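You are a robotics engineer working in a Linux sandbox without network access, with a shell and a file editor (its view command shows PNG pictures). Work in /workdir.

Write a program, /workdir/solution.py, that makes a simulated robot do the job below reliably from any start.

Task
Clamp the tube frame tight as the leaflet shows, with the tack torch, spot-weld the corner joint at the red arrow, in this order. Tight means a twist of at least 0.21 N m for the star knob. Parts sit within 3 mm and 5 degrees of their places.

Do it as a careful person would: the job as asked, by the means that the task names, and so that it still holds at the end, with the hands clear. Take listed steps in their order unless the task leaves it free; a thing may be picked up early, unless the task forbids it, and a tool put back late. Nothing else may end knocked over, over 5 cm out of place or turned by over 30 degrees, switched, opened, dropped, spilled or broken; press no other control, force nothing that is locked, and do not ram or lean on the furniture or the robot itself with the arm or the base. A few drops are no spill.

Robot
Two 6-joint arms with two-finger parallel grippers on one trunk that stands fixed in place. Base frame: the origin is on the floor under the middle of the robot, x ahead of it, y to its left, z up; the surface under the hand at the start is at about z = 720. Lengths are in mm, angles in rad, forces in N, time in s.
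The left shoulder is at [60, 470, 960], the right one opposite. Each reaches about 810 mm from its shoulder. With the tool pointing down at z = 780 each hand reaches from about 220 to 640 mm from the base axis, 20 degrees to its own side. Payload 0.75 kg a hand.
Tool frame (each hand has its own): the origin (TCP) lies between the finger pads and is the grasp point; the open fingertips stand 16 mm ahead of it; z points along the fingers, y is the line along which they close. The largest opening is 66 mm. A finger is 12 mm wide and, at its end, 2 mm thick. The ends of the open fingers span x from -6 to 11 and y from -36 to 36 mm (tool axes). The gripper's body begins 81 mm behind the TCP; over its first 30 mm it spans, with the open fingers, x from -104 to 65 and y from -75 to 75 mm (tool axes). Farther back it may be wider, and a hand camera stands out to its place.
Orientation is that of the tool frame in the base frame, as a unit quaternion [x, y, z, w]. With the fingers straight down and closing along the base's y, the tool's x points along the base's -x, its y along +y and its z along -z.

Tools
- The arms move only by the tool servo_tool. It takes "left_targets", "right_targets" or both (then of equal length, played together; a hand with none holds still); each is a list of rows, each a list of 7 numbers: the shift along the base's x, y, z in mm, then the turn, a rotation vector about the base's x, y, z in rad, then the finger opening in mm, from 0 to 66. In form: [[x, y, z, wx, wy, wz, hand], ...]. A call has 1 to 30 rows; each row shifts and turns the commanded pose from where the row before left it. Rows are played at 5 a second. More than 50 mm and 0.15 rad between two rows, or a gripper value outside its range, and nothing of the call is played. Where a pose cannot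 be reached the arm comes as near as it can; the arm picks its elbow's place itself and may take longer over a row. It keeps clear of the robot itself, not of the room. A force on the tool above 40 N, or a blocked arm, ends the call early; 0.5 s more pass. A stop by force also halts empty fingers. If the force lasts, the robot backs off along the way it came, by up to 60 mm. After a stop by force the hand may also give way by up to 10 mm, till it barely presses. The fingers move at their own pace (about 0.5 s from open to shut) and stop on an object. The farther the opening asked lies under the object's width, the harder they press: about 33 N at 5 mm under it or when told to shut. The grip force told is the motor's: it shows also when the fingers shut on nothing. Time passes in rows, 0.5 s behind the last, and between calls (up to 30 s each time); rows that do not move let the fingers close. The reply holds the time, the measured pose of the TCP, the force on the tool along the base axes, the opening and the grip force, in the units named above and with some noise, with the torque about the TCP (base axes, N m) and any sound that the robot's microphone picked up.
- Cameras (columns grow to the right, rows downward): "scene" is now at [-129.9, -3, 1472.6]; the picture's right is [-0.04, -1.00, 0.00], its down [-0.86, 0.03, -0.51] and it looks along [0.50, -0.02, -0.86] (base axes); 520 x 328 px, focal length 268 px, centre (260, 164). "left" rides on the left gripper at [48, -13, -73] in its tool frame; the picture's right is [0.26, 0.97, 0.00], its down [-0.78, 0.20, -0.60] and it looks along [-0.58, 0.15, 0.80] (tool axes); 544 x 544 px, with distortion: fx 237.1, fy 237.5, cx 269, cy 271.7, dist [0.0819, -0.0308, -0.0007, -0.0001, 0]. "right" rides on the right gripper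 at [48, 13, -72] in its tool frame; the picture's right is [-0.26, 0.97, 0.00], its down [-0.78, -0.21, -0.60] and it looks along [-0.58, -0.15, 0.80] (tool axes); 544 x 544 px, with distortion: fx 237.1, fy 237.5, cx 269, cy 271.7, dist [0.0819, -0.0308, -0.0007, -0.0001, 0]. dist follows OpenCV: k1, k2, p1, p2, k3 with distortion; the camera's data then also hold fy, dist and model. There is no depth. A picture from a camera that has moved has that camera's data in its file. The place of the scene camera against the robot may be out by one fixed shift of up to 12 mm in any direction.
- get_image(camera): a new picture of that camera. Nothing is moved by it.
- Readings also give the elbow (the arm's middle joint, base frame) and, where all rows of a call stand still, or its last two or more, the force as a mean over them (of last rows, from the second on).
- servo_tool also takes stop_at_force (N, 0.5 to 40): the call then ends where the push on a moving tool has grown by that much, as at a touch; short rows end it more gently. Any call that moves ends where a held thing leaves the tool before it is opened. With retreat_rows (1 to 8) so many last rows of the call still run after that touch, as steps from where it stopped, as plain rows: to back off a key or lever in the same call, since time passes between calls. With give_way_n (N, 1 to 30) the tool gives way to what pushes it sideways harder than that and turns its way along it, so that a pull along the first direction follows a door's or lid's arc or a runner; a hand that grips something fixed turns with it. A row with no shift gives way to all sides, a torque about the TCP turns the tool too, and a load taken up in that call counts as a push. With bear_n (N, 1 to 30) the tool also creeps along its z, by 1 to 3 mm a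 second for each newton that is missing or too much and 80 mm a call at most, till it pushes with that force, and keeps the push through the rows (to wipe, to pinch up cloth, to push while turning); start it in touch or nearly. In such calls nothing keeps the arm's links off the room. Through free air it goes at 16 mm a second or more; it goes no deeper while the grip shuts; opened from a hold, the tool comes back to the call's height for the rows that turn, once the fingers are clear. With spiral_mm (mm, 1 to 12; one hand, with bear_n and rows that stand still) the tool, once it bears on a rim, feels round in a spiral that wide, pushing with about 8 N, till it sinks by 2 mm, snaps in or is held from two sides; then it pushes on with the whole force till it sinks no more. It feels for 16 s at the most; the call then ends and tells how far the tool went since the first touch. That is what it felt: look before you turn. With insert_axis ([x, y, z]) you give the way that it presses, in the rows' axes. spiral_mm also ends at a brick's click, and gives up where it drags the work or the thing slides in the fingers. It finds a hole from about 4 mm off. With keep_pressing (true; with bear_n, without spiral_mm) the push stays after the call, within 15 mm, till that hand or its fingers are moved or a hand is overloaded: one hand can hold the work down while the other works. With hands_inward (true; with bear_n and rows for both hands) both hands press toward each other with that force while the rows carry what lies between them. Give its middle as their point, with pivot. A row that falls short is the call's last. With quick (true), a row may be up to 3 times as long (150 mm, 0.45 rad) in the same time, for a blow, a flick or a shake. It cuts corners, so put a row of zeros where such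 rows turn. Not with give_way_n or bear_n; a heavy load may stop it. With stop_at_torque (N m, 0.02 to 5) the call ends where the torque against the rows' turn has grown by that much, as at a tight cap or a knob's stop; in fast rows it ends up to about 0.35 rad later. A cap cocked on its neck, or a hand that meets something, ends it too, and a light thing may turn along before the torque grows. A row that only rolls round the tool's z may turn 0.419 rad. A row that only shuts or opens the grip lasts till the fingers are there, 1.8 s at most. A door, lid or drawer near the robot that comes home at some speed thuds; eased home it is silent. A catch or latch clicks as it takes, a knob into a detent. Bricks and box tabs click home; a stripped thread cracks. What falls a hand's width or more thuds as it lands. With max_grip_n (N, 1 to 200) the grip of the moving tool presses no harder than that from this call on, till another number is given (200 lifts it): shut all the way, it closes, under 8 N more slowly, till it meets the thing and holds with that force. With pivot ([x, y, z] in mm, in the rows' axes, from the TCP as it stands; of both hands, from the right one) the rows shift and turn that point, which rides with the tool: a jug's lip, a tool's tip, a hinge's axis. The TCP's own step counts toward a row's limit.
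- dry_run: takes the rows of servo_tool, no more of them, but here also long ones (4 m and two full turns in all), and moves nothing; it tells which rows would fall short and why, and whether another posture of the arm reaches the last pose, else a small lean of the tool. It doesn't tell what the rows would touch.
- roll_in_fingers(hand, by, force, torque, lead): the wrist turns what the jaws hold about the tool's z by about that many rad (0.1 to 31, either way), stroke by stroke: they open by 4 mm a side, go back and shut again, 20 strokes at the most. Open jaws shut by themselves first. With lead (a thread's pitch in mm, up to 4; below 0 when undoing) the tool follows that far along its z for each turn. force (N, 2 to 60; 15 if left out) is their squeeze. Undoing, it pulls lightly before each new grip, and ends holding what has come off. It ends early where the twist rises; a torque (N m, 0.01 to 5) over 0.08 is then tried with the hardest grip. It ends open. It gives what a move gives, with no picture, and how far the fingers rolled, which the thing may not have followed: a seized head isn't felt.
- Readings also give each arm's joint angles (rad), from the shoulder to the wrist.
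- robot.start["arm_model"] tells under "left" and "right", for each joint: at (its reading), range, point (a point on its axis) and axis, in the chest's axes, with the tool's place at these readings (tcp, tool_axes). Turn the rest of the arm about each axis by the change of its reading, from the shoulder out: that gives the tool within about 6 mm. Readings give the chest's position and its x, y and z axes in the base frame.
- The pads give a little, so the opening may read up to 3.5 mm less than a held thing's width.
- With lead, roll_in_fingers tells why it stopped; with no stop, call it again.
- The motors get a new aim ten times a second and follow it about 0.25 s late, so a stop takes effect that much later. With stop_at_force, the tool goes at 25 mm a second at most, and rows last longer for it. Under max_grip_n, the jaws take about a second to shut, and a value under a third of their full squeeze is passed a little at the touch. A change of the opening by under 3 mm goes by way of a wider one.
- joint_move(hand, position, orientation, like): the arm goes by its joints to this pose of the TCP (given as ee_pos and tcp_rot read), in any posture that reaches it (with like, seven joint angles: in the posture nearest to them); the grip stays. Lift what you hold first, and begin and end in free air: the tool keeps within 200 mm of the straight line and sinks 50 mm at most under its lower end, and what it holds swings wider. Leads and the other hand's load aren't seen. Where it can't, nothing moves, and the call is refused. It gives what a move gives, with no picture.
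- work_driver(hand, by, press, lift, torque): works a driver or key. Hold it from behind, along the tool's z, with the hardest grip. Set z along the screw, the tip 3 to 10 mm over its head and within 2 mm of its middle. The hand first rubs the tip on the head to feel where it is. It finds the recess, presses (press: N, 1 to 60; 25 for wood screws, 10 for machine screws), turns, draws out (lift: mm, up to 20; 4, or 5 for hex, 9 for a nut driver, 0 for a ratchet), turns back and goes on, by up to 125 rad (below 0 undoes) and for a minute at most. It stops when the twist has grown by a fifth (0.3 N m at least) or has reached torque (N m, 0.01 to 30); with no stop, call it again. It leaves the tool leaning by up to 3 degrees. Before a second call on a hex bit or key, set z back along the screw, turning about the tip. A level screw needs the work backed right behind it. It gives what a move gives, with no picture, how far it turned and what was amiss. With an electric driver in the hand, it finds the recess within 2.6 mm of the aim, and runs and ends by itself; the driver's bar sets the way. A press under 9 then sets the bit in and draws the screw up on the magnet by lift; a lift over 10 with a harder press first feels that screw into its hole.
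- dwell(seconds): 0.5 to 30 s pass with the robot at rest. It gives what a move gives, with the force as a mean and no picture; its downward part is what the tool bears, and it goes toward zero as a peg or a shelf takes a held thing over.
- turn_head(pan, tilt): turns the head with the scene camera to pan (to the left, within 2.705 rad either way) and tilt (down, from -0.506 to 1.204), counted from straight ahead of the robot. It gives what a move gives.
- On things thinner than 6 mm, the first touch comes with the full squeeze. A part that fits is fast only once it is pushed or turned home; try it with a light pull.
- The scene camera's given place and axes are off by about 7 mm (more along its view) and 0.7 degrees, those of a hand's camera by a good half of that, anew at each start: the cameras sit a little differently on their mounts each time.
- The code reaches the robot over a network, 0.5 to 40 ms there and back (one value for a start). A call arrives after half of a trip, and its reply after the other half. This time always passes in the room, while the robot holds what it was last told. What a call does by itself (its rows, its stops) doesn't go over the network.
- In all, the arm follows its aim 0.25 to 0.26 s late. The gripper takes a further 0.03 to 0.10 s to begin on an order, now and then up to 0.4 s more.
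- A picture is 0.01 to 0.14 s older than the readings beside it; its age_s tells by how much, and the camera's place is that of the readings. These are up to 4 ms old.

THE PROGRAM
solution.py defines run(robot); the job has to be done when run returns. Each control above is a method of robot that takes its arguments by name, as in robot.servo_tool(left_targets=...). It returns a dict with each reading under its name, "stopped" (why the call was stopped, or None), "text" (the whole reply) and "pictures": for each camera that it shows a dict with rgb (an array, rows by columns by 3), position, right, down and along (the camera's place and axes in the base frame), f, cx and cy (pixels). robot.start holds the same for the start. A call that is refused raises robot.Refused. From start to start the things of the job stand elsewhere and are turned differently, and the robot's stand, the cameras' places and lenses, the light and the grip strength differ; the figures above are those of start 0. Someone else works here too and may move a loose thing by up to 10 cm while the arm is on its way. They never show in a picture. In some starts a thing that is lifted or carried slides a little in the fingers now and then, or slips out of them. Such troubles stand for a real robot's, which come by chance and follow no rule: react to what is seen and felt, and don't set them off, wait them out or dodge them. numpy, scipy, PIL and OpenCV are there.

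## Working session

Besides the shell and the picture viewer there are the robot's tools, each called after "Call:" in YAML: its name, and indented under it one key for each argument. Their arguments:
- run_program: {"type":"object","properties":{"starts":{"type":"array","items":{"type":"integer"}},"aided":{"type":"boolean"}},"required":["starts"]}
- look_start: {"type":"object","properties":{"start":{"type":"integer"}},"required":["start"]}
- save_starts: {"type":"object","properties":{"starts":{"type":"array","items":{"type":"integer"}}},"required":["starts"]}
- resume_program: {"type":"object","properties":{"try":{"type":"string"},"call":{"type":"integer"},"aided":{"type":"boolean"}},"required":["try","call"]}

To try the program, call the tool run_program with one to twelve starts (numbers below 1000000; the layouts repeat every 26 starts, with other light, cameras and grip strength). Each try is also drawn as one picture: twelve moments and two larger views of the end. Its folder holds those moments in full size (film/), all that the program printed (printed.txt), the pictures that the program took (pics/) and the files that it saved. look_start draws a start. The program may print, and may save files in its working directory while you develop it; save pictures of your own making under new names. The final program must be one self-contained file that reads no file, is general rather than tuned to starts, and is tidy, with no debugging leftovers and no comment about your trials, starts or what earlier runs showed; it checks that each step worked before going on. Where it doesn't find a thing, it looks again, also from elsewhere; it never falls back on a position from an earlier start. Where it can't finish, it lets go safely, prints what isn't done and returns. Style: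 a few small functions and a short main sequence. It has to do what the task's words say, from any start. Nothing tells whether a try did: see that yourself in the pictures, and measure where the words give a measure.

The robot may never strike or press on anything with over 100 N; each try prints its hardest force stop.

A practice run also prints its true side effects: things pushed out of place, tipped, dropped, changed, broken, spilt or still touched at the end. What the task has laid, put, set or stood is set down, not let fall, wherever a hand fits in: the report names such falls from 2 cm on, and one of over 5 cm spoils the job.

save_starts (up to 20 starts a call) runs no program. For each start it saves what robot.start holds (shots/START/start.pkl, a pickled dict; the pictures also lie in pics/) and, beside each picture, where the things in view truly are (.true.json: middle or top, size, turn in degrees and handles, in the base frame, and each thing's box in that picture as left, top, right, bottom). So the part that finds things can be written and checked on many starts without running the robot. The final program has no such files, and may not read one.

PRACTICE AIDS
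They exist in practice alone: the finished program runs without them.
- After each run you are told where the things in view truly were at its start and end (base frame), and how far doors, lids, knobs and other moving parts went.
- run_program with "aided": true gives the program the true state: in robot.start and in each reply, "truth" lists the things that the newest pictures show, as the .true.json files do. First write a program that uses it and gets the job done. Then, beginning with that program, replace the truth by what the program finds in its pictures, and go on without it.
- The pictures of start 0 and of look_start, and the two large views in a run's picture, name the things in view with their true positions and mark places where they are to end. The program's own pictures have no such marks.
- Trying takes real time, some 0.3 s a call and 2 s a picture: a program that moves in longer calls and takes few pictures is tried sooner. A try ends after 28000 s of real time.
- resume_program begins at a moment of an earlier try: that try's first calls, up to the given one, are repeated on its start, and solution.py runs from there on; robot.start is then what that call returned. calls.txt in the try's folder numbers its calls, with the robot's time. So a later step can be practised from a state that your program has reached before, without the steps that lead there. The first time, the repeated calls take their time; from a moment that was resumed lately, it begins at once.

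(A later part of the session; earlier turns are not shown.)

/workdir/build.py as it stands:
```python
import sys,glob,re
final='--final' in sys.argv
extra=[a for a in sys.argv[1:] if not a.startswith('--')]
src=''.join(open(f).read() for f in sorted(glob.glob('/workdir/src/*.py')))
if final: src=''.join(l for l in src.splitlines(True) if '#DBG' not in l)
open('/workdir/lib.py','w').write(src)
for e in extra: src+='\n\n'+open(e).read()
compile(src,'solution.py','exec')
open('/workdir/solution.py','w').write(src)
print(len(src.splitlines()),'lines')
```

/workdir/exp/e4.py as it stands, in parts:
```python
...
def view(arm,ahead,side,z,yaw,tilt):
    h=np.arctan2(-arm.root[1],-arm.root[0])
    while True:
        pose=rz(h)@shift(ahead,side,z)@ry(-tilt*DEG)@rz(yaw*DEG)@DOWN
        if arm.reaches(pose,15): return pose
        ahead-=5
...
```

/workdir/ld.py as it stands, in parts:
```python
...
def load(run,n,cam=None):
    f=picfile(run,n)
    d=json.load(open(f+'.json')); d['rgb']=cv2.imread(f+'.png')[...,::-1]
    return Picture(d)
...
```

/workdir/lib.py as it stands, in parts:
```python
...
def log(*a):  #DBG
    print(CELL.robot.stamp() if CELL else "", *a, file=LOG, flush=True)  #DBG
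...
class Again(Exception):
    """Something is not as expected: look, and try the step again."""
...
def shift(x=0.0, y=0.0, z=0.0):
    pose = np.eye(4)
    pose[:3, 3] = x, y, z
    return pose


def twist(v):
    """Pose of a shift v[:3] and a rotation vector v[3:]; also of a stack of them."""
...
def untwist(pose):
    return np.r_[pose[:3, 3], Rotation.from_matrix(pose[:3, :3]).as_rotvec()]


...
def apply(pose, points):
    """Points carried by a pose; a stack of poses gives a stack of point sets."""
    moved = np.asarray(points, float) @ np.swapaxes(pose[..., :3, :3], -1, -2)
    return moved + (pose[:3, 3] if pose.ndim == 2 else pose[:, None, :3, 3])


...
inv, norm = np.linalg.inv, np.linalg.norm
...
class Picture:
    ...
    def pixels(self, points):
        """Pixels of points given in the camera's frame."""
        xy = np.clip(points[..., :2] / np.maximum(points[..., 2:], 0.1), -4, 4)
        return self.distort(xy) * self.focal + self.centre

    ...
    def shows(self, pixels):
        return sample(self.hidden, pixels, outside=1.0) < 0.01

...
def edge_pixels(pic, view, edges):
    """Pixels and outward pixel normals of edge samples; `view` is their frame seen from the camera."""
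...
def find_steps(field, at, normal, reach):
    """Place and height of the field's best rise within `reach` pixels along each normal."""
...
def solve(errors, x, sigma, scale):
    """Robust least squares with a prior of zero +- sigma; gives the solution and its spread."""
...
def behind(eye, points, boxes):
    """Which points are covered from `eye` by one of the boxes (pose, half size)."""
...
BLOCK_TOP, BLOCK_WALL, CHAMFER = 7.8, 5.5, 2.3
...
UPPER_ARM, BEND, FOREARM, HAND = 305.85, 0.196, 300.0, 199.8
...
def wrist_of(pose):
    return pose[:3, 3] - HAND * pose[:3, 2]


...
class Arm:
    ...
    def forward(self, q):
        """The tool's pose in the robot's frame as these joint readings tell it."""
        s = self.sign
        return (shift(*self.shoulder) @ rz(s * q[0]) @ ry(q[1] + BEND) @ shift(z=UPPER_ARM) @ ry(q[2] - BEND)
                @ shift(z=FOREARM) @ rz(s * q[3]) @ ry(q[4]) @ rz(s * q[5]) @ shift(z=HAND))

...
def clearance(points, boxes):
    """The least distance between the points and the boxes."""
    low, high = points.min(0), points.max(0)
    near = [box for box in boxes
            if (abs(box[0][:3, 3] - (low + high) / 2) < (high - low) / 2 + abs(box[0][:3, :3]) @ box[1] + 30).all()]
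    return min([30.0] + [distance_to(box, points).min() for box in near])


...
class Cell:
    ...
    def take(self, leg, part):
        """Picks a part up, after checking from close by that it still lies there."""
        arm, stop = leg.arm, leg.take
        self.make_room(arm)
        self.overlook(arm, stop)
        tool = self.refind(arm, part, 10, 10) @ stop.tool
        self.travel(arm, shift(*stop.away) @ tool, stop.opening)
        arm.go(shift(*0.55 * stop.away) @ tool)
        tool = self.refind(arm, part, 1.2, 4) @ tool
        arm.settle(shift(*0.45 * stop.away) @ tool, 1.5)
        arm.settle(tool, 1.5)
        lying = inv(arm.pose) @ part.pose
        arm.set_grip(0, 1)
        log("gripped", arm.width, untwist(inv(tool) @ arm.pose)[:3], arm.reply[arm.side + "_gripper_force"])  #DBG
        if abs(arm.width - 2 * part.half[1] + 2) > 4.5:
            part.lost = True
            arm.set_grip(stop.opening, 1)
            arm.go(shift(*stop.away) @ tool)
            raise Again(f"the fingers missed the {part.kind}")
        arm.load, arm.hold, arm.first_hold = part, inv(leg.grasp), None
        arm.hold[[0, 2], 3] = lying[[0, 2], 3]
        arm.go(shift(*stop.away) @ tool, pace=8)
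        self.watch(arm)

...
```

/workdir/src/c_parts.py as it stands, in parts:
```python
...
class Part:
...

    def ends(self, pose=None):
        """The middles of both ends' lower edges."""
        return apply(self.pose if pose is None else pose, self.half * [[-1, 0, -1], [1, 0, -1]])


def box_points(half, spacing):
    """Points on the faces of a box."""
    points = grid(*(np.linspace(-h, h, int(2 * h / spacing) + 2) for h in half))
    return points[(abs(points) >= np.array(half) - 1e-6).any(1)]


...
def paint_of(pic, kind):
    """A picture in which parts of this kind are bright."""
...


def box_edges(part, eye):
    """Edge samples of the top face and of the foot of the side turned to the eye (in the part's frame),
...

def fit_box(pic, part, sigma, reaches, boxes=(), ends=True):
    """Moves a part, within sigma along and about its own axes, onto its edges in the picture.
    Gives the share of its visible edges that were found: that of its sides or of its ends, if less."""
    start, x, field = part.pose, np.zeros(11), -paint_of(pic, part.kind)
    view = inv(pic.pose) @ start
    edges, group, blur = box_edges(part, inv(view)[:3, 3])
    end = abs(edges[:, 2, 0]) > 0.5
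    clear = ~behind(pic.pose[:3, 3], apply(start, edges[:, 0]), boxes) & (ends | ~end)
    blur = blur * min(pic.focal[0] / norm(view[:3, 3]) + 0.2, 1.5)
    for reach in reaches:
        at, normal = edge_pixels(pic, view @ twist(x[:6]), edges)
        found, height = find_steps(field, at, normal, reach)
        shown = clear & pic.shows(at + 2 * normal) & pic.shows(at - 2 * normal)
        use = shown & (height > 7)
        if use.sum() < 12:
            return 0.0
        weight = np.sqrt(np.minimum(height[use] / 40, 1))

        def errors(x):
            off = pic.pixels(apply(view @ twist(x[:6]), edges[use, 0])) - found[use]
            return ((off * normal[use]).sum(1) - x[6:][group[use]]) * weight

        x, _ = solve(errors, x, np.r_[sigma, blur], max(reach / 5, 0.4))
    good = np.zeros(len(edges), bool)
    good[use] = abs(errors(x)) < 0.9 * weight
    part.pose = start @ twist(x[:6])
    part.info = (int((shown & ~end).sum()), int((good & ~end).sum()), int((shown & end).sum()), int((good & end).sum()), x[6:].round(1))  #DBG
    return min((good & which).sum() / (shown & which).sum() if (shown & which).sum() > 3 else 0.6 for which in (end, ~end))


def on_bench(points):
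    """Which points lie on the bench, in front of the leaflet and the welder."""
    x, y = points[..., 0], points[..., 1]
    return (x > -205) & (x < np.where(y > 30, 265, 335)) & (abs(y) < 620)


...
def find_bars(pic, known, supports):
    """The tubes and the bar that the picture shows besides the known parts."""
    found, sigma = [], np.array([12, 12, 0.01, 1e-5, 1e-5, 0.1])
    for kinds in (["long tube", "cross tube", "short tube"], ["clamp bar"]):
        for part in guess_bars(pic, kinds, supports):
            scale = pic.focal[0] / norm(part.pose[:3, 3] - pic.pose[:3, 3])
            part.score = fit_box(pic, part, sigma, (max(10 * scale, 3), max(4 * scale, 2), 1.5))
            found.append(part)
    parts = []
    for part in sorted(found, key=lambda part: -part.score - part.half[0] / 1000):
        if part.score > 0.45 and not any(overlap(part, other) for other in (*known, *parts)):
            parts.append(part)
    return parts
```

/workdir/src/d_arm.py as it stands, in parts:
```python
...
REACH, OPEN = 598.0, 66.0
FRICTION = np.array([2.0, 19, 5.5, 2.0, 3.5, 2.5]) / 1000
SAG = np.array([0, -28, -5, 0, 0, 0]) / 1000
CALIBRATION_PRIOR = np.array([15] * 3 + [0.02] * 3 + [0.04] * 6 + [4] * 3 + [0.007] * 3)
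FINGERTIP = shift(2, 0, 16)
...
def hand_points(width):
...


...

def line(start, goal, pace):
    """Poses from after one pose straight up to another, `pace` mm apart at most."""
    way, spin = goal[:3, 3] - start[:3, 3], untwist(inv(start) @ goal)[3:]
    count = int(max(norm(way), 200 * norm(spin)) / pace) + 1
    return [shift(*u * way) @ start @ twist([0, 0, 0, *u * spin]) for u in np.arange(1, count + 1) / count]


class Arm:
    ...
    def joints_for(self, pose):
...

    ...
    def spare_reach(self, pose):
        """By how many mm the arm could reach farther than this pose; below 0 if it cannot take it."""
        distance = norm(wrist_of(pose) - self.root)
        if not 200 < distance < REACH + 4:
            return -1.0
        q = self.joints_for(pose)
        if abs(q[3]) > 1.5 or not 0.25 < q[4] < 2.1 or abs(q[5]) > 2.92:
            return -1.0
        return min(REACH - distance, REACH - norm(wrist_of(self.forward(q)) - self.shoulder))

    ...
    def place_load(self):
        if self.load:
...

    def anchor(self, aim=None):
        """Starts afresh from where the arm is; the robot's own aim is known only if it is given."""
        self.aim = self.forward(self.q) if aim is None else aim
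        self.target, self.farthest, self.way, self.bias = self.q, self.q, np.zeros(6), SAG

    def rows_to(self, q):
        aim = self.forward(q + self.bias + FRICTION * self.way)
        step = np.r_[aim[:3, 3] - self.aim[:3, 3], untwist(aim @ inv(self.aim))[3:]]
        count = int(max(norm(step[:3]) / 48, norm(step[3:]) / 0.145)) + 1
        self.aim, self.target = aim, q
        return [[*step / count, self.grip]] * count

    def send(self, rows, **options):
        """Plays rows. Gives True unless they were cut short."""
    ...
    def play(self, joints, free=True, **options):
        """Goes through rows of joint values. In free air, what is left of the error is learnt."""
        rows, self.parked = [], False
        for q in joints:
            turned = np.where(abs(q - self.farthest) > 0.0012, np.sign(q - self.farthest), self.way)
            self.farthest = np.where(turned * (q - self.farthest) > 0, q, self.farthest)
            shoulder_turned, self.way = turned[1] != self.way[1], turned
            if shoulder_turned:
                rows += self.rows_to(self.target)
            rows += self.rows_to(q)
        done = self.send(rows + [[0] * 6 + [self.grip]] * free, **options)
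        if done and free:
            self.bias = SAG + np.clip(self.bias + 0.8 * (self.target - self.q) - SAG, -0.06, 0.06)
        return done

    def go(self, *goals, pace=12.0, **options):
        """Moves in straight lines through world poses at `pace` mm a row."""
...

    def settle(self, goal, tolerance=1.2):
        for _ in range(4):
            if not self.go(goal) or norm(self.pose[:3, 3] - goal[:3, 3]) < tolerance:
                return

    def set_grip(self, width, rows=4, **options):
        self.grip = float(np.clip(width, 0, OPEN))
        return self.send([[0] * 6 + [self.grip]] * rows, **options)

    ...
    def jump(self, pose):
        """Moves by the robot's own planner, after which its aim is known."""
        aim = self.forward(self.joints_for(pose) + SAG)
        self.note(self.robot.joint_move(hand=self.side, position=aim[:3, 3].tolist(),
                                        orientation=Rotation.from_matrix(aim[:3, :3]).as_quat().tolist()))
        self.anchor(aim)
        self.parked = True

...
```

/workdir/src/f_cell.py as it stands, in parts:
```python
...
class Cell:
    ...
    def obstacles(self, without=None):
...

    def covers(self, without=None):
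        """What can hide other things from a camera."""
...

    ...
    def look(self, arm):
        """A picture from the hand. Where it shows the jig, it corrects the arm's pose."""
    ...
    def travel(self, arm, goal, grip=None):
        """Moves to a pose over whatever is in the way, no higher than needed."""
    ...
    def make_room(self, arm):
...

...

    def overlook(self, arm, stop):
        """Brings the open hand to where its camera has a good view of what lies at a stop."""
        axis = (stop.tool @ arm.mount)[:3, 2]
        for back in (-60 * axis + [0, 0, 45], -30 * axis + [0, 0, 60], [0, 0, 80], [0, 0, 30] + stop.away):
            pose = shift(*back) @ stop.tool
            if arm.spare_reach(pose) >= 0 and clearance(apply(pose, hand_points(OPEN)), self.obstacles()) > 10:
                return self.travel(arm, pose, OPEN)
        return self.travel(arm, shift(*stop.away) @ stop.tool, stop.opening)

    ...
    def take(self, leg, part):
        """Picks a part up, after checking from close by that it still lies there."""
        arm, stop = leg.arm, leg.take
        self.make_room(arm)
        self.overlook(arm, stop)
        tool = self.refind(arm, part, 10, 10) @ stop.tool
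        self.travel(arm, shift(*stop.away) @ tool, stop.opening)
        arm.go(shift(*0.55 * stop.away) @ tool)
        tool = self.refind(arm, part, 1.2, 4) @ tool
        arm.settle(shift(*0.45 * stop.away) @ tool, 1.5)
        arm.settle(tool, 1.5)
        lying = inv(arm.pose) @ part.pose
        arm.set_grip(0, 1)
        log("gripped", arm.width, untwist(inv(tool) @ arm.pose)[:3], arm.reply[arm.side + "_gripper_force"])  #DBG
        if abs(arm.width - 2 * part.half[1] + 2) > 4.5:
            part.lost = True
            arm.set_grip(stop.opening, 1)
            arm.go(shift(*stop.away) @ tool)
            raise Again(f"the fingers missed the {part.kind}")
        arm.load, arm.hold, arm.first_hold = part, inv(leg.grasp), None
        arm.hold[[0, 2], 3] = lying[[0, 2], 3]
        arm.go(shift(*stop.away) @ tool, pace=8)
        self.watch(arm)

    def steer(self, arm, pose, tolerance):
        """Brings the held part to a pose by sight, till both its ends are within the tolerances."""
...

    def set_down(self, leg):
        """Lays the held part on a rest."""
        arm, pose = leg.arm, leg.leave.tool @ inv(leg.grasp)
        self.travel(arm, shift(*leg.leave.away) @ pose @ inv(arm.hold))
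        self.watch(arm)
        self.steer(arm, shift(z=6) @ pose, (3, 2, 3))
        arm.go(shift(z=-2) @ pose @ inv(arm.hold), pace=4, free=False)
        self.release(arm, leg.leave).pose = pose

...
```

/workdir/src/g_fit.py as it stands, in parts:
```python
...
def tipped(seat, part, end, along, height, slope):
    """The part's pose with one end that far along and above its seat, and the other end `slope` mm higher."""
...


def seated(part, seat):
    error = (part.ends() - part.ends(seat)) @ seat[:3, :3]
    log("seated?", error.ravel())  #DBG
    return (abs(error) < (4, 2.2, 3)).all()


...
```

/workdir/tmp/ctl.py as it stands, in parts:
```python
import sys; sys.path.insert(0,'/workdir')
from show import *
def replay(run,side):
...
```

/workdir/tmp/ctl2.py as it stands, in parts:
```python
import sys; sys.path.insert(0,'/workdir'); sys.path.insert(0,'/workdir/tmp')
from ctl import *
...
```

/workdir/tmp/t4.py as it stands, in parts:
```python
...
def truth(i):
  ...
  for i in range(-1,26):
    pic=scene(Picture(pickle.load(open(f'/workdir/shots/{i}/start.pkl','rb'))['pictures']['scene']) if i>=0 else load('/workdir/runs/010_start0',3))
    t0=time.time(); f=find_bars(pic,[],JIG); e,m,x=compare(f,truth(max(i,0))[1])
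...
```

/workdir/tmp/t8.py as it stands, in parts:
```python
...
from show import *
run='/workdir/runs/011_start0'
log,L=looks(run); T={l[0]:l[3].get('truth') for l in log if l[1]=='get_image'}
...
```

```bash
cd /workdir && cat > tmp/an5b.py <<'EOF'
import sys; sys.path.insert(0,'/workdir'); sys.path.insert(0,'/workdir/tmp')
from ctl import *
a,out=replay('/workdir/runs/013_start17','left'); np.set_printoptions(precision=1)
pq=pa=None
for n,rows,aim,q,rep,d in out:
    if 48<=n<=66: print(n,'daim',(aim-pa)*1000,'dq',(q-pq)*1000,'q-aim',(q-aim)*1000)
    pq,pa=q,aim
EOF
python3 tmp/an5b.py; grep -l "zero rows" runs/*/printed.txt; sed -n 1,62p runs/008_start0/printed.txt | sed 's/F .*//' | cut -c1-110
```

```text
48 daim [ -5.4  55.3 -48.1 -12.3  25.6  18.3] dq [ -4.8  12.6 -47.2 -10.7  23.4   9.9] q-aim [ 1.   8.9 11.2 -2.3  1.4 -3.8]
49 daim [  7.7  17.8 -45.   -1.1  27.    8.5] dq [  4.2  17.  -41.2  -0.2  24.    8.2] q-aim [-2.6  8.1 15.  -1.4 -1.6 -4.2]
50 daim [-12.1 -62.2  68.5  12.2 -52.2 -26.1] dq [ -8.1 -18.3  56.9   7.9 -47.2 -12.9] q-aim [ 1.4 52.   3.3 -5.7  3.4  9. ]
51 daim [ -2.2  -2.4 -18.2  -9.   28.4  13.1] dq [-1.7 -5.7 -2.9 -4.5 19.6 -1.2] q-aim [ 1.9 48.6 18.7 -1.2 -5.4 -5.3]
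52 daim [  0.1   0.5  25.5  24.7 -19.2 -32.3] dq [ -2.   -1.7  15.4  25.6 -10.6 -25.2] q-aim [-0.2 46.4  8.7 -0.4  3.2  1.8]
53 daim [  8.9  41.6 -15.9 -24.7  -2.5  20.8] dq [  7.7   3.   -9.5 -25.8  -5.   20.5] q-aim [-1.5  7.9 15.1 -1.6  0.7  1.5]
54 daim [ -6.4  32.5 -63.5  22.4  50.1   4.3] dq [ -4.4  31.4 -60.3  25.5  47.5  -5.9] q-aim [ 0.6  6.7 18.2  1.6 -1.9 -8.7]
55 daim [  0.4 -58.2  51.5 -19.4 -43.6   3.9] dq [  0.3 -15.2  44.  -25.9 -45.5  11.2] q-aim [ 0.5 49.7 10.8 -4.9 -3.8 -1.4]
56 daim [  7.   60.3 -55.4  -9.2  28.9  14.4] dq [  5.   12.1 -38.   -4.4  23.7   6.6] q-aim [-1.6  1.4 28.2 -0.2 -9.  -9.2]
57 daim [ -5.4 -65.7  68.7  14.2 -29.1 -25.9] dq [ -3.4 -12.4  39.2  10.2 -14.3  -8.4] q-aim [ 0.4 54.7 -1.3 -4.2  5.8  8.3]
58 daim [  0.7  50.9 -40.3   1.1  16.4  14.4] dq [ -0.3   6.6 -31.2   1.5  14.7  -1.9] q-aim [-0.6 10.5  7.8 -3.8  4.1 -8. ]
59 daim [-4.7  7.1 -9.6  2.   2.5 -8.9] dq [-3.   7.1 -7.8  2.6  1.5 -0.7] q-aim [ 1.1 10.5  9.6 -3.2  3.   0.3]
60 daim [  5.3  13.2 -25.9  -9.5  23.1  10.2] dq [  2.   10.2 -20.   -5.7  17.2   2.7] q-aim [-2.2  7.6 15.5  0.6 -2.9 -7.2]
61 daim [  3.3 -56.6  37.1   8.4 -19.6  -0.7] dq [  4.6 -15.1  34.5   4.9 -20.6   0.2] q-aim [-0.9 49.1 12.9 -3.  -3.8 -6.3]
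62 daim [  5.3 -25.5  41.5 -17.8 -32.4  11.6] dq [  3.9 -26.9  46.8 -14.  -36.6   6.8] q-aim [ -2.3  47.7  18.2   0.8  -8.  -11.1]
63 daim [ -9.   53.6 -31.5  19.6  17.6 -27.4] dq [ -6.3   8.9 -27.1  19.3  21.6 -21. ] q-aim [ 0.4  3.  22.6  0.5 -4.1 -4.7]
64 daim [  6.2 -53.1  55.1   0.6 -25.2   8. ] dq [  4.3  -8.3  44.   -1.8 -19.4   7.2] q-aim [-1.5 47.8 11.5 -1.8  1.7 -5.6]
65 daim [ -9.4  46.1 -39.8  -6.4  18.    0.6] dq [ -7.    5.8 -35.6  -7.6  16.7   1.2] q-aim [ 0.9  7.5 15.6 -3.1  0.5 -4.9]
66 daim [  7.1 -47.6  27.   14.2  -9.4 -17.1] dq [  4.6  -5.   19.8  14.7  -9.6 -11.1] q-aim [-1.6 50.1  8.5 -2.6  0.3  1. ]
runs/008_start0/printed.txt
zero rows
cmd [0. 0. 0. 0. 0. 0.] q [ 1.7 11.9  9.   0.7  1.5  2.9] 
cmd [0. 0. 0. 0. 0. 0.] q [ 1.5 12.2  8.1  0.7  2.   2.8] 
cmd [0. 0. 0. 0. 0. 0.] q [ 1.5 13.   6.6  0.7  2.7  2.8] 
cmd [0. 0. 0. 0. 0. 0.] q [ 1.4 13.3  6.   0.7  3.1  2.6] 
cmd [0. 0. 0. 0. 0. 0.] q [ 1.5 13.8  5.1  0.7  3.5  2.7] 
cmd [0. 0. 0. 0. 0. 0.] q [ 1.4 14.1  4.5  0.7  3.8  2.6] 
joint 4
cmd [0. 0. 0. 0. 2. 0.] q [ 0.9 13.5 12.7  0.7 -3.9  2.2] 
cmd [0. 0. 0. 0. 4. 0.] q [ 1.2 15.9  8.8 -0.1  0.3  2.6] 
cmd [0. 0. 0. 0. 6. 0.] q [ 1.1 15.6  9.8 -0.1 -0.3  2.5] 
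cmd [0. 0. 0. 0. 8. 0.] q [ 0.4 15.3 18.1  1.8 -4.9  1.5] 
cmd [ 0.  0.  0.  0. 10.  0.] q [ 0.5 14.8 18.6  3.8  3.2  1.3] 
cmd [ 0.  0.  0.  0. 12.  0.] q [ 0.7 16.  15.9  2.   5.6  1.8] 
cmd [ 0.  0.  0.  0. 14.  0.] q [ 0.7 16.8 14.5  2.   6.3  1.8] 
cmd [ 0.  0.  0.  0. 16.  0.] q [ 1.1 15.7 19.1 -3.1 10.   2.9] 
cmd [ 0.  0.  0.  0. 18.  0.] q [ 1.1 16.3 17.3 -3.1 11.2  2.9] 
cmd [ 0.  0.  0.  0. 20.  0.] q [ 1.2 16.8 16.6 -3.1 11.4  3. ] 
cmd [ 0.  0.  0.  0. 18.  0.] q [ 1.2 16.1 18.1 -3.1 10.7  3. ] 
cmd [ 0.  0.  0.  0. 16.  0.] q [ 1.2 15.2 19.4 -3.1 10.2  3. ] 
cmd [ 0.  0.  0.  0. 14.  0.] q [ 1.2 15.9 17.8 -3.1 11.2  3. ] 
cmd [ 0.  0.  0.  0. 12.  0.] q [ 0.3 15.2  4.8 -0.7 16.8  1.8] 
cmd [ 0.  0.  0.  0. 10.  0.] q [ 0.9 13.3 10.6 -1.8  6.6  2.6] 
cmd [0. 0. 0. 0. 8. 0.] q [ 1.  13.7  9.8 -1.8  7.   2.7] 
cmd [0. 0. 0. 0. 6. 0.] q [ 1.1 15.8  6.2 -1.8  8.6  2.7] 
cmd [0. 0. 0. 0. 4. 0.] q [ 1.1 15.6  1.7 -2.7 11.4  2.8] 
cmd [0. 0. 0. 0. 2. 0.] q [ 1.4 15.8  1.2 -2.9  7.2  1.3] 
cmd [0. 0. 0. 0. 0. 0.] q [ 1.2 16.2  0.7 -2.9  7.3  1.1] 
cmd [ 0.  0.  0.  0. -2.  0.] q [ 1.2 16.5 -1.2 -2.   6.2  2.8] 
cmd [ 0.  0.  0.  0. -4.  0.] q [ 1.  17.8 -3.3 -2.   7.   2.7] 
cmd [ 0.  0.  0.  0. -6.  0.] q [ 1.  17.7 -3.4 -2.   7.3  2.7] 
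cmd [ 0.  0.  0.  0. -8.  0.] q [  0.6  17.5   7.6   0.4 -11.7   1.9] 
cmd [  0.   0.   0.   0. -10.   0.] q [  0.5  17.9   6.9   0.4 -11.4   1.8] 
joint 2
cmd [  0.   0.   3.   0. -10.   0.] q [ -0.3  18.    6.9   2.2 -12.5   0.7] 
cmd [  0.   0.   6.   0. -10.   0.] q [  0.8  18.7   9.4   0.4 -14.6   2.1] 
cmd [  0.   0.   9.   0. -10.   0.] q [ 0.4 18.5  9.2  0.7 -5.3  1.7] 
cmd [  0.   0.  12.   0. -10.   0.] q [ 0.7 19.9  8.5  0.7 -6.   1.9] 
cmd [  0.   0.  15.   0. -10.   0.] q [  0.2  18.2  19.9   1.6 -14.    1.2] 
cmd [  0.   0.  18.   0. -10.   0.] q [ -0.2  20.   30.9   2.7 -20.5   0.7] 
cmd [  0.   0.  21.   0. -10.   0.] q [  0.8  18.6  39.7   0.1 -24.3   2.2] 
cmd [  0.   0.  24.   0. -10.   0.] q [  1.2  19.2  38.5  -0.7 -21.1   2.7] 
cmd [  0.   0.  27.   0. -10.   0.] q [  0.   19.3  49.2   1.3 -23.8   1.1] 
cmd [  0.   0.  30.   0. -10.   0.] q [  0.2  21.3  45.    1.5 -17.2   1.3] 
cmd [  0.   0.  27.   0. -10.   0.] q [  0.2  21.3  45.    1.5 -17.2   1.3] 
cmd [  0.   0.  24.   0. -10.   0.] q [  0.2  18.3  38.2   1.3 -11.8   1.3] 
cmd [  0.   0.  21.   0. -10.   0.] q [  0.4  19.6  35.9   0.3 -17.    1.7] 
cmd [  0.   0.  18.   0. -10.   0.] q [  0.4  20.4  28.2   0.3 -10.1   1.7] 
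cmd [  0.   0.  15.   0. -10.   0.] q [-0.1 18.5 22.7  0.1 -7.1  1.3] 
cmd [  0.   0.  12.   0. -10.   0.] q [-1.7 20.8 14.   2.7 -4.5 -0.8] 
cmd [  0.   0.   9.   0. -10.   0.] q [-1.8 20.4 14.8  2.7 -4.9 -0.9] 
cmd [  0.   0.   6.   0. -10.   0.] q [ -1.4  18.6  14.    2.3 -15.6  -0.4] 
cmd [  0.   0.   3.   0. -10.   0.] q [ -1.5  19.1  13.4   2.3 -15.6  -0.5] 
cmd [  0.   0.   0.   0. -10.   0.] q [-2.9 18.8  1.8  4.1 -4.6  0.5] 
cmd [  0.   0.  -3.   0. -10.   0.] q [-2.1 18.2 -3.2  2.  -7.  -1.1] 
cmd [  0.   0.  -6.   0. -10.   0.] q [-2.2 18.8 -8.4  2.  -2.4  1.5] 
cmd [  0.   0.  -9.   0. -10.   0.] q [-2.1 19.2 -9.2  2.  -2.   1.6] 
cmd [  0.   0. -12.   0. -10.   0.] q [ -2.   19.6 -10.2   2.   -1.4   1.7] 
cmd [  0.   0. -15.   0. -10.   0.] q [ -1.   19.5 -23.8   1.    6.2   2.1] 
joint 1
cmd [  0.   6. -15.   0. -10.   0.] q [ -1.6  19.2 -21.1   2.5  -6.3  -0.6] 
cmd [  0.  12. -15.   0. -10.   0.] q [ -0.4  22.7 -10.6  -1.8 -11.2   3. ] 
```

```bash
cd /workdir && cat > tmp/fric.py <<'EOF'
import sys; sys.path.insert(0,'/workdir'); sys.path.insert(0,'/workdir/tmp')
from ctl import *
D=[]
for run in ('010_start0','011_start0','012_start0','012_start17','013_start17'):
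  for side in ('left','right'):
    try: a,out=replay('/workdir/runs/'+run,side)
    except Exception as e: print(run,side,e); continue
    pq=pa=None
    for n,rows,aim,q,rep,d in out:
        if rows and pq is not None and rep[side+'_ee_pos'][2]>775 and not rep['stopped']:
            seq=np.array([pa]+rows); way=np.zeros(6); run_=np.zeros(6)
            for j in range(6):
                x=seq[:,j]; thr=[.008,.06,.025,.012,.02,.012][j]
                for k in range(len(x)-2,-1,-1):
                    if abs(x[-1]-x[k])>thr:
                        s=np.sign(x[-1]-x[k]); way[j]=s if (s*(x[-1]-x[k:])).min()>-thr/10 else 0; break
            P=a.forward(q); w=wrist_of(P)-a.shoulder; h=w[:2]/norm(w[:2]); el=UPPER_ARM*np.sin(q[1]+BEND)
            D.append(np.r_[q-aim,way,el,norm(w[:2])-el,-HAND*-(P[:2,2]@h),rep[side+'_gripper_force']>10,side=='left'])
        pq,pa=q,aim
D=np.array(D); print(len(D)); np.set_printoptions(precision=1)
for j in range(6):
    m=D[:,6+j]!=0; d=D[m]; e=d[:,j]*1000; w=d[:,6+j]; one=np.ones(len(d))
    for name,F in (('const',[one]),('lever',[one,d[:,12]/300,d[:,13]/300,d[:,14]/200,d[:,15]])):
        A=np.array(F+[f*w for f in F[:2]]).T; c=np.linalg.lstsq(A,e,rcond=None)[0]; print(j,name,len(d),c,'sd',(e-A@c).std().round(1))
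print(D[:,12:15].min(0),D[:,12:15].max(0))
EOF
python3 tmp/fric.py
```

```text
267
0 const 134 [-0.3 -1.8] sd 2.4
0 lever 134 [-1.   2.1 -0.8 -0.8  0.3 -2.1  0.1] sd 2.3
1 const 116 [ 25.6 -19.6] sd 8.3
1 lever 116 [ 16.2  18.5  -3.8  -3.8   4.  -12.7 -10.9] sd 3.7
2 const 177 [ 9.1 -7.5] sd 7.7
2 lever 177 [-19.6   1.3  29.2   1.1   1.6 -10.    3.3] sd 7.4
3 const 132 [-0.5 -1.4] sd 3.2
3 lever 132 [ 11.1  -1.7 -10.6   0.3  -2.    0.1  -1.3] sd 3.0
4 const 181 [ 0.2 -4.3] sd 5.4
4 lever 181 [ 13.7   0.1 -14.9   3.1  -0.5  -6.5   3.1] sd 5.3
5 const 203 [-1.1 -3. ] sd 4.6
5 lever 203 [ 4.   3.4 -7.2 -4.6 -1.  -2.5 -0.6] sd 4.5
[-31.9 194.2 -51.9] [295.7 300.   93.3]
```

```bash
cd /workdir && cat > tmp/ed.py <<'EOF'
def sub(f,a,b,cnt=1):
    f='/workdir/src/'+f; s=open(f).read(); assert a in s,(f,a); open(f,'w').write(s.replace(a,b,cnt))
def between(f,a,b,new):
    """replace from the start of a up to (not including) b; b None = to the end"""
    f='/workdir/src/'+f; s=open(f).read(); i=s.index(a); j=len(s) if b is None else s.index(b,i+1); open(f,'w').write(s[:i]+new+s[j:])
EOF
python3 - <<'EOF'
import sys; sys.path.insert(0,'/workdir/tmp')
from ed import *
# arm
sub('d_arm.py','''FRICTION = np.array([2.0, 19, 5.5, 2.0, 3.5, 2.5]) / 1000
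SAG = np.array([0, -28, -5, 0, 0, 0]) / 1000
''','')
sub('d_arm.py','''def line(start''','''def lead(q, way):
    """How far a joint's aim must lie beyond q, against its sag and against its friction on that way."""
    lever = np.sin(q[1] + BEND)
    friction, sag = np.array([1.8, 12.7 + 11 * lever, 7, 1.5, 4, 2.8]), np.array([0, 13.5 + 19 * lever, 9, 0, 0, 0])
    return (way * friction - sag) / 1000


def line(start''')
sub('d_arm.py','self.q, self.q, np.zeros(6), SAG','self.q, self.q, np.zeros(6), np.zeros(6)')
sub('d_arm.py','aim = self.forward(q + self.bias + FRICTION * self.way)','aim = self.forward(q + self.bias + lead(q, self.way))')
sub('d_arm.py','self.bias = SAG + np.clip(self.bias + 0.8 * (self.target - self.q) - SAG, -0.06, 0.06)','self.bias = np.clip(self.bias + 0.55 * (self.target - self.q), -0.06, 0.06)')
sub('d_arm.py','''        aim = self.forward(self.joints_for(pose) + SAG)
''','''        q = self.joints_for(pose)
        aim = self.forward(q + lead(q, 0))
''')
between('d_arm.py','    def settle','    def set_grip','''    def settle(self, goal, tolerance, tries=4):
        """Goes to a pose, again and again till the tool is within the tolerances along its own axes."""
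        for _ in range(tries):
            if not self.go(goal) or (abs(apply(inv(goal), self.pose[:3, 3])) < tolerance).all():
                return

    def relax(self):
        """Stops pushing, and stays where it is."""
        self.way, self.farthest = np.zeros(6), self.q
        self.send(self.rows_to(self.q))

''')
# fit
between('c_parts.py','def fit_box','def on_bench','''class Outline:
    """The edges of a part as one picture shows them."""

    def __init__(self, pic, part, boxes, ends):
        self.pic, self.view, self.field = pic, inv(pic.pose) @ part.pose, -paint_of(pic, part.kind)
        self.edges, self.group, blur = box_edges(part, inv(self.view)[:3, 3])
        self.blur = blur * min(pic.focal[0] / norm(self.view[:3, 3]) + 0.2, 1.5)
        self.end = abs(self.edges[:, 2, 0]) > 0.5
        eye, points = pic.pose[:3, 3], apply(part.pose, self.edges[:, 0])
        blend = behind(eye, eye + 4 * (points - eye), [(pose, half + 4) for pose, half in boxes])
        self.clear = ~behind(eye, points, boxes) & ~(self.end & {"all": False, "clear": blend, "none": True}[ends])

    def search(self, x, reach):
        at, self.normal = edge_pixels(self.pic, self.view @ twist(x), self.edges)
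        self.found, height = find_steps(self.field, at, self.normal, reach)
        self.shown = self.clear & self.pic.shows(at + 2 * self.normal) & self.pic.shows(at - 2 * self.normal)
        self.weight = np.sqrt(np.clip(height / 40, 0, 1)) * (self.shown & (height > 7))

    def errors(self, x, bias):
        off = self.pic.pixels(apply(self.view @ twist(x), self.edges[:, 0])) - self.found
        return ((off * self.normal).sum(1) - bias[self.group]) * self.weight


def fit_box(pics, part, sigma, reaches, boxes=(), ends="all"):
    """Moves a part, within sigma along and about its own axes, onto its edges in the pictures; of its ends
    "all", "none" or those count that stand "clear" of the boxes behind them.
    Gives the share of its visible edges that were found: that of its sides or of its ends, if less."""
    outlines, x = [Outline(pic, part, boxes, ends) for pic in pics], np.zeros(6 + 5 * len(pics))

    def errors(x):
        return np.concatenate([o.errors(x[:6], bias) for o, bias in zip(outlines, x[6:].reshape(-1, 5))])

    def every(name):
        return np.concatenate([getattr(o, name) for o in outlines])

    for reach in reaches:
        for o in outlines:
            o.search(x[:6], reach)
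        if np.count_nonzero(every("weight")) < 12:
            return 0.0
        x, _ = solve(errors, x, np.r_[sigma, every("blur")], max(reach / 5, 0.4))
    good, shown, end = abs(errors(x)) < 0.9 * every("weight"), every("shown"), every("end")
    part.pose = part.pose @ twist(x[:6])
    part.info = (int((shown & ~end).sum()), int((good & ~end).sum()), int((shown & end).sum()), int((good & end).sum()))  #DBG
    return min((good & which).sum() / (shown & which).sum() if (shown & which).sum() > 3 else 0.6 for which in (end, ~end))


''')
sub('c_parts.py','part.score = fit_box(pic, part','part.score = fit_box([pic], part')
between('f_cell.py','    def overlook','    def set_down','''    def views(self, arm, stop, count):
        """Pictures of what lies at a stop, from above it; two are taken from both sides."""
        axis, pics = (stop.tool @ arm.mount)[:3, 2], []
        for aside in (0,) if count == 1 else (-35, 35, -70, 70, 0):
            for back in (-60 * axis + [0, 0, 45], -30 * axis + [0, 0, 60], [0, 0, 80], [0, 0, 30] + stop.away):
                pose = shift(*back) @ stop.tool @ shift(y=aside)
                if (len(pics) < count and arm.spare_reach(pose) >= 0
                        and clearance(apply(pose, hand_points(OPEN)), self.obstacles()) > 10):
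                    self.travel(arm, pose, OPEN)
                    pics.append(self.look(arm))
                    break
        if not pics:
            self.travel(arm, shift(*stop.away) @ stop.tool, stop.opening)
        return pics or [self.look(arm)]

    def refind(self, pics, part, along, aside):
        """Measures a lying part that may be so many mm off. Gives how it was moved."""
        before, uneven = part.pose, 4.0 if len(pics) > 1 else 0.01
        reach = max(along, aside) * pics[0].focal[0] / norm(part.pose[:3, 3] - pics[0].pose[:3, 3])
        sigma = np.array([along, aside, uneven, 1e-5, uneven / part.half[0], aside / 100])
        ends = "all" if part.on_table else "clear"
        score = fit_box(pics, part, sigma, (reach, reach / 2.5, 2), self.covers(part), ends)
        log("refind", part.kind, round(float(score), 2), getattr(part, "info", None), untwist(inv(before) @ part.pose) * [1, 1, 1, 57, 57, 57], self.robot.truth(part))  #DBG
        if score < 0.5:
            part.pose, part.lost = before, True
            raise Again(f"the {part.kind} is not where it was")
        return part.pose @ inv(before)

    def watch(self, arm):
        """Measures how the held part sits in the fingers. At first it may sit askew, later it may slide."""
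        pic, part, fresh = self.look(arm), arm.load, arm.first_hold is None
        before = arm.pose @ (arm.hold if fresh else arm.first_hold)
        usual = [1, 1, 0.3, 0.002, 0.01, 0.01] if fresh else [1, 0.03, 0.7, 0.001, 0.03, 0.0007]
        for sigma, reaches in ((usual, (7, 3, 1.5)), ([3, 0.3, 3, 0.002, 0.15, 0.003], (30, 14, 6, 3, 1.5))):
            part.pose = before
            score = fit_box([pic], part, np.array(sigma), reaches, self.covers(part), "clear")
            log("watch", round(float(score), 2), getattr(part, "info", None), untwist(inv(before) @ part.pose) * [1, 1, 1, 57, 57, 57], self.robot.truth(part))  #DBG
            if score >= 0.5:
                arm.hold = inv(arm.pose) @ part.pose
                arm.first_hold = arm.hold if fresh or sigma is not usual else arm.first_hold
                break
        arm.place_load()

    def take(self, leg, part):
        """Picks a part up, after checking from close by that it still lies there."""
        arm, stop = leg.arm, leg.take
        self.make_room(arm)
        tool = self.refind(self.views(arm, stop, 1 if part.on_table else 2), part, 10, 10) @ stop.tool
        self.travel(arm, shift(*stop.away) @ tool, stop.opening)
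        arm.go(shift(*0.6 * stop.away) @ tool)
        tool = self.refind([self.look(arm)], part, 1.2, 4) @ tool
        arm.settle(shift(*0.55 * stop.away) @ tool, (4, 1.5, 4))
        arm.settle(tool, (3, 1.5, 2))
        lying = inv(arm.pose) @ part.pose
        arm.set_grip(0, 1)
        log("gripped", arm.width, untwist(inv(tool) @ arm.pose)[:3], arm.reply[arm.side + "_gripper_force"])  #DBG
        if abs(arm.width - 2 * part.half[1] + 2) > 4.5:
            part.lost = True
            arm.set_grip(stop.opening, 1)
            arm.go(shift(*stop.away) @ tool)
            raise Again(f"the fingers missed the {part.kind}")
        arm.load, arm.hold, arm.first_hold = part, inv(leg.grasp), None
        arm.hold[[0, 2], 3] = lying[[0, 2], 3]
        arm.go(shift(*stop.away) @ tool, pace=8)
        self.watch(arm)

    def steer(self, arm, pose, tolerance):
        """Brings the held part to a pose, till both its ends are within the tolerances along its axes."""
        arm.go(pose @ inv(arm.hold))
        self.watch(arm)
        for attempt in range(8):
            error = arm.load.off(pose)
            log("steer", error.ravel())  #DBG
            if (abs(error) < np.array(tolerance) * (1 + attempt / 10)).all():
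                return
            arm.go(pose @ inv(arm.hold))

    def release(self, arm, stop):
        arm.relax()
        part, arm.load = arm.load, None
        arm.set_grip(stop.opening, 1)
        arm.go(shift(*stop.away) @ arm.pose, pace=8)
        return part

''')
sub('f_cell.py','''        self.watch(arm)
        self.steer(arm, shift(z=6) @ pose, (3, 2, 3))
        arm.go(shift(z=-2) @ pose @ inv(arm.hold), pace=4, free=False)''','''        self.steer(arm, shift(z=10) @ pose, (3, 2, 5))
        arm.go(shift(z=-4) @ pose @ inv(arm.hold), pace=4, free=False)''')
between('c_parts.py','    def ends(self','def box_points','''    def off(self, pose):
        """How far the lower edges of both ends lie from where they would in that pose, along its axes."""
        ends = self.half * [[-1, 0, -1], [1, 0, -1]]
        return apply(inv(pose) @ self.pose, ends) - ends


''')
between('g_fit.py','def seated',None,'''def press_home(arm, seat):
    """Rocks the held part under a growing push till it is down. Gives whether it is."""
    for push in (7, 10, 13):
        log("press", arm.load.off(seat).ravel())  #DBG
        if arm.load.off(seat)[:, 2].mean() < 1.5:
            return True
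        rocks = (seat @ shift(*side * np.array([2, 3.5]), -push) for side in (1, -1, 0))
        arm.go(*(pose @ inv(arm.hold) for pose in rocks), pace=2.5, free=False)
    return arm.load.off(seat)[:, 2].mean() < 1.5


def insert_tube(cell, leg):
    """Dips one end between the neighbours, slides it up to one of them, and lowers the other end."""
    arm, seat = leg.arm, leg.leave.tool @ inv(leg.grasp)
    tube = arm.load
    rim = BLOCK_TOP if tube.kind == "long tube" else 20.0
    end = max((-1, 1), key=lambda end: min(arm.spare_reach(tipped(seat, tube, end, 0, rim, 10) @ leg.grasp), 25))
    for _ in range(3):
        cell.travel(arm, shift(z=rim + 20) @ seat @ shift(x=18) @ inv(arm.hold))
        cell.watch(arm)
        cell.steer(arm, tipped(seat, tube, end, -5, rim + 8, 10), (2.5, 1.3, 4.0))
        steps = ((-5, rim - 8, 10), (4, rim - 9, 10), (3, rim - 11, 0), (0, -5, 0))
        arm.go(*(tipped(seat, tube, end, *step) @ inv(arm.hold) for step in steps), pace=3, free=False)
        press_home(arm, seat)
        cell.watch(arm)
        log("in?", tube.off(seat).ravel())  #DBG
        if (tube.off(seat)[:, 2] < 5).all():
            break
    check_seat(cell, leg, seat)


def check_seat(cell, leg, seat):
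    """Lets go of the part, and looks whether it is in its seat."""
    part = cell.release(leg.arm, leg.leave)
    pics, guess = cell.views(leg.arm, leg.leave, 2), part.pose
    sigma = np.array([0.01, 1.5, 3, 1e-5, 3 / part.half[0], 1.5 / part.half[0]])
    for part.pose, reaches in ((seat, (6, 3, 1.5)), (guess, (16, 7, 3, 1.5))):
        score = fit_box(pics, part, sigma, reaches, cell.covers(part), "none")
        log("check", round(float(score), 2), getattr(part, "info", None), part.off(seat).ravel(), cell.robot.truth(part))  #DBG
        if score > 0.55:
            break
    part.lost = score < 0.4
    if part.lost or (abs(part.off(seat)[:, 1:]) > (2.2, 3)).any():
        raise Again(f"the {part.kind} is not in its seat")
''')
EOF
python3 build.py && python3 tmp/t4.py | cut -c1-200 | head -3
```

```text
1187 lines
-1 1.64 13 maxerr [1.25 2.55 0.68] minscore 0.93 miss [] extra [('short tube', array([-139.9 , -119.61]), np.float64(0.5))]
0 1.6 13 maxerr [11.53  2.27  0.78] minscore 0.56 miss [] extra [('short tube', array([-139.43, -119.89]), np.float64(0.5))]
1 1.9 13 maxerr [0.95 3.79 1.73] minscore 0.69 miss [] extra []
```

Call:
run_program:
  starts: [17]
  aided: true

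```text
start 17: the program ran to its end; ended at 836 s after 524 calls; force stops 0; side effects: none; picture: runs/014_start17/film.png
truly, at the start (base frame, mm): long tube middle [517.0, 115.0, 730.0], turned -8.0 degrees; long tube middle [520.0, 181.0, 730.0], turned 0.0 degrees; cross tube middle [445.0, 225.0, 730.0], turned 0.0 degrees; cross tube middle [666.0, 231.0, 730.0], turned -7.0 degrees; cross tube middle [460.0, 273.0, 730.0], turned 0.0 degrees; cross tube middle [635.0, 275.0, 730.0], turned 0.0 degrees; short tube middle [418.0, -358.0, 730.0], turned -29.0 degrees; short tube middle [422.0, -439.0, 730.0], turned -176.0 degrees; short tube middle [532.0, -330.0, 730.0], turned -10.0 degrees; short tube middle [542.0, -387.0, 730.0], turned -9.0 degrees; short tube middle [694.0, -353.0, 730.0], turned -71.0 degrees; short tube middle [641.0, -459.0, 730.0], turned 73.0 degrees; clamp bar middle [616.0, 379.0, 725.0], turned 165.0 degrees; star knob middle [492.0, -624.0, 730.0], turned -93.0 degrees; tack torch middle [547.0, -530.0, 800.0], turned 180.0 degrees; frame jig middle [515.0, -110.0, 746.0], turned -90.0 degrees
truly, at the end (base frame, mm): long tube middle [425.0, -110.0, 742.0], turned -90.0 degrees; long tube middle [605.0, -110.0, 742.0], turned -90.0 degrees; cross tube middle [516.0, -260.0, 742.0], turned -180.0 degrees; cross tube middle [516.0, -160.0, 742.0], turned 180.0 degrees; cross tube middle [516.0, 40.0, 742.0], turned 0.0 degrees; cross tube middle [516.0, -60.0, 742.0], turned 180.0 degrees; short tube middle [480.0, -9.0, 742.0], turned -90.0 degrees; short tube middle [480.0, -209.0, 742.0], turned -90.0 degrees; short tube middle [550.0, -9.0, 742.0], turned 90.0 degrees; short tube middle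 [550.0, -210.0, 742.0], turned -90.0 degrees; short tube middle [550.0, -110.0, 742.0], turned 90.0 degrees; short tube middle [480.0, -110.0, 742.0], turned -90.0 degrees; clamp bar middle [616.0, 379.0, 725.0], turned 165.0 degrees; star knob middle [700.0, -601.0, 730.0], turned 47.0 degrees; star knob middle [492.0, -624.0, 730.0], turned -93.0 degrees; tack torch middle [547.0, -530.0, 800.0], turned 180.0 degrees
Looking again: the cross tube is not where it was.
Looking again: the cross tube is not where it was.
Looking again: the cross tube is not where it was.
Looking again: the cross tube is not where it was.
Looking again: the cross tube is not where it was.
Looking again: the fingers missed the short tube.
real 575 s
```

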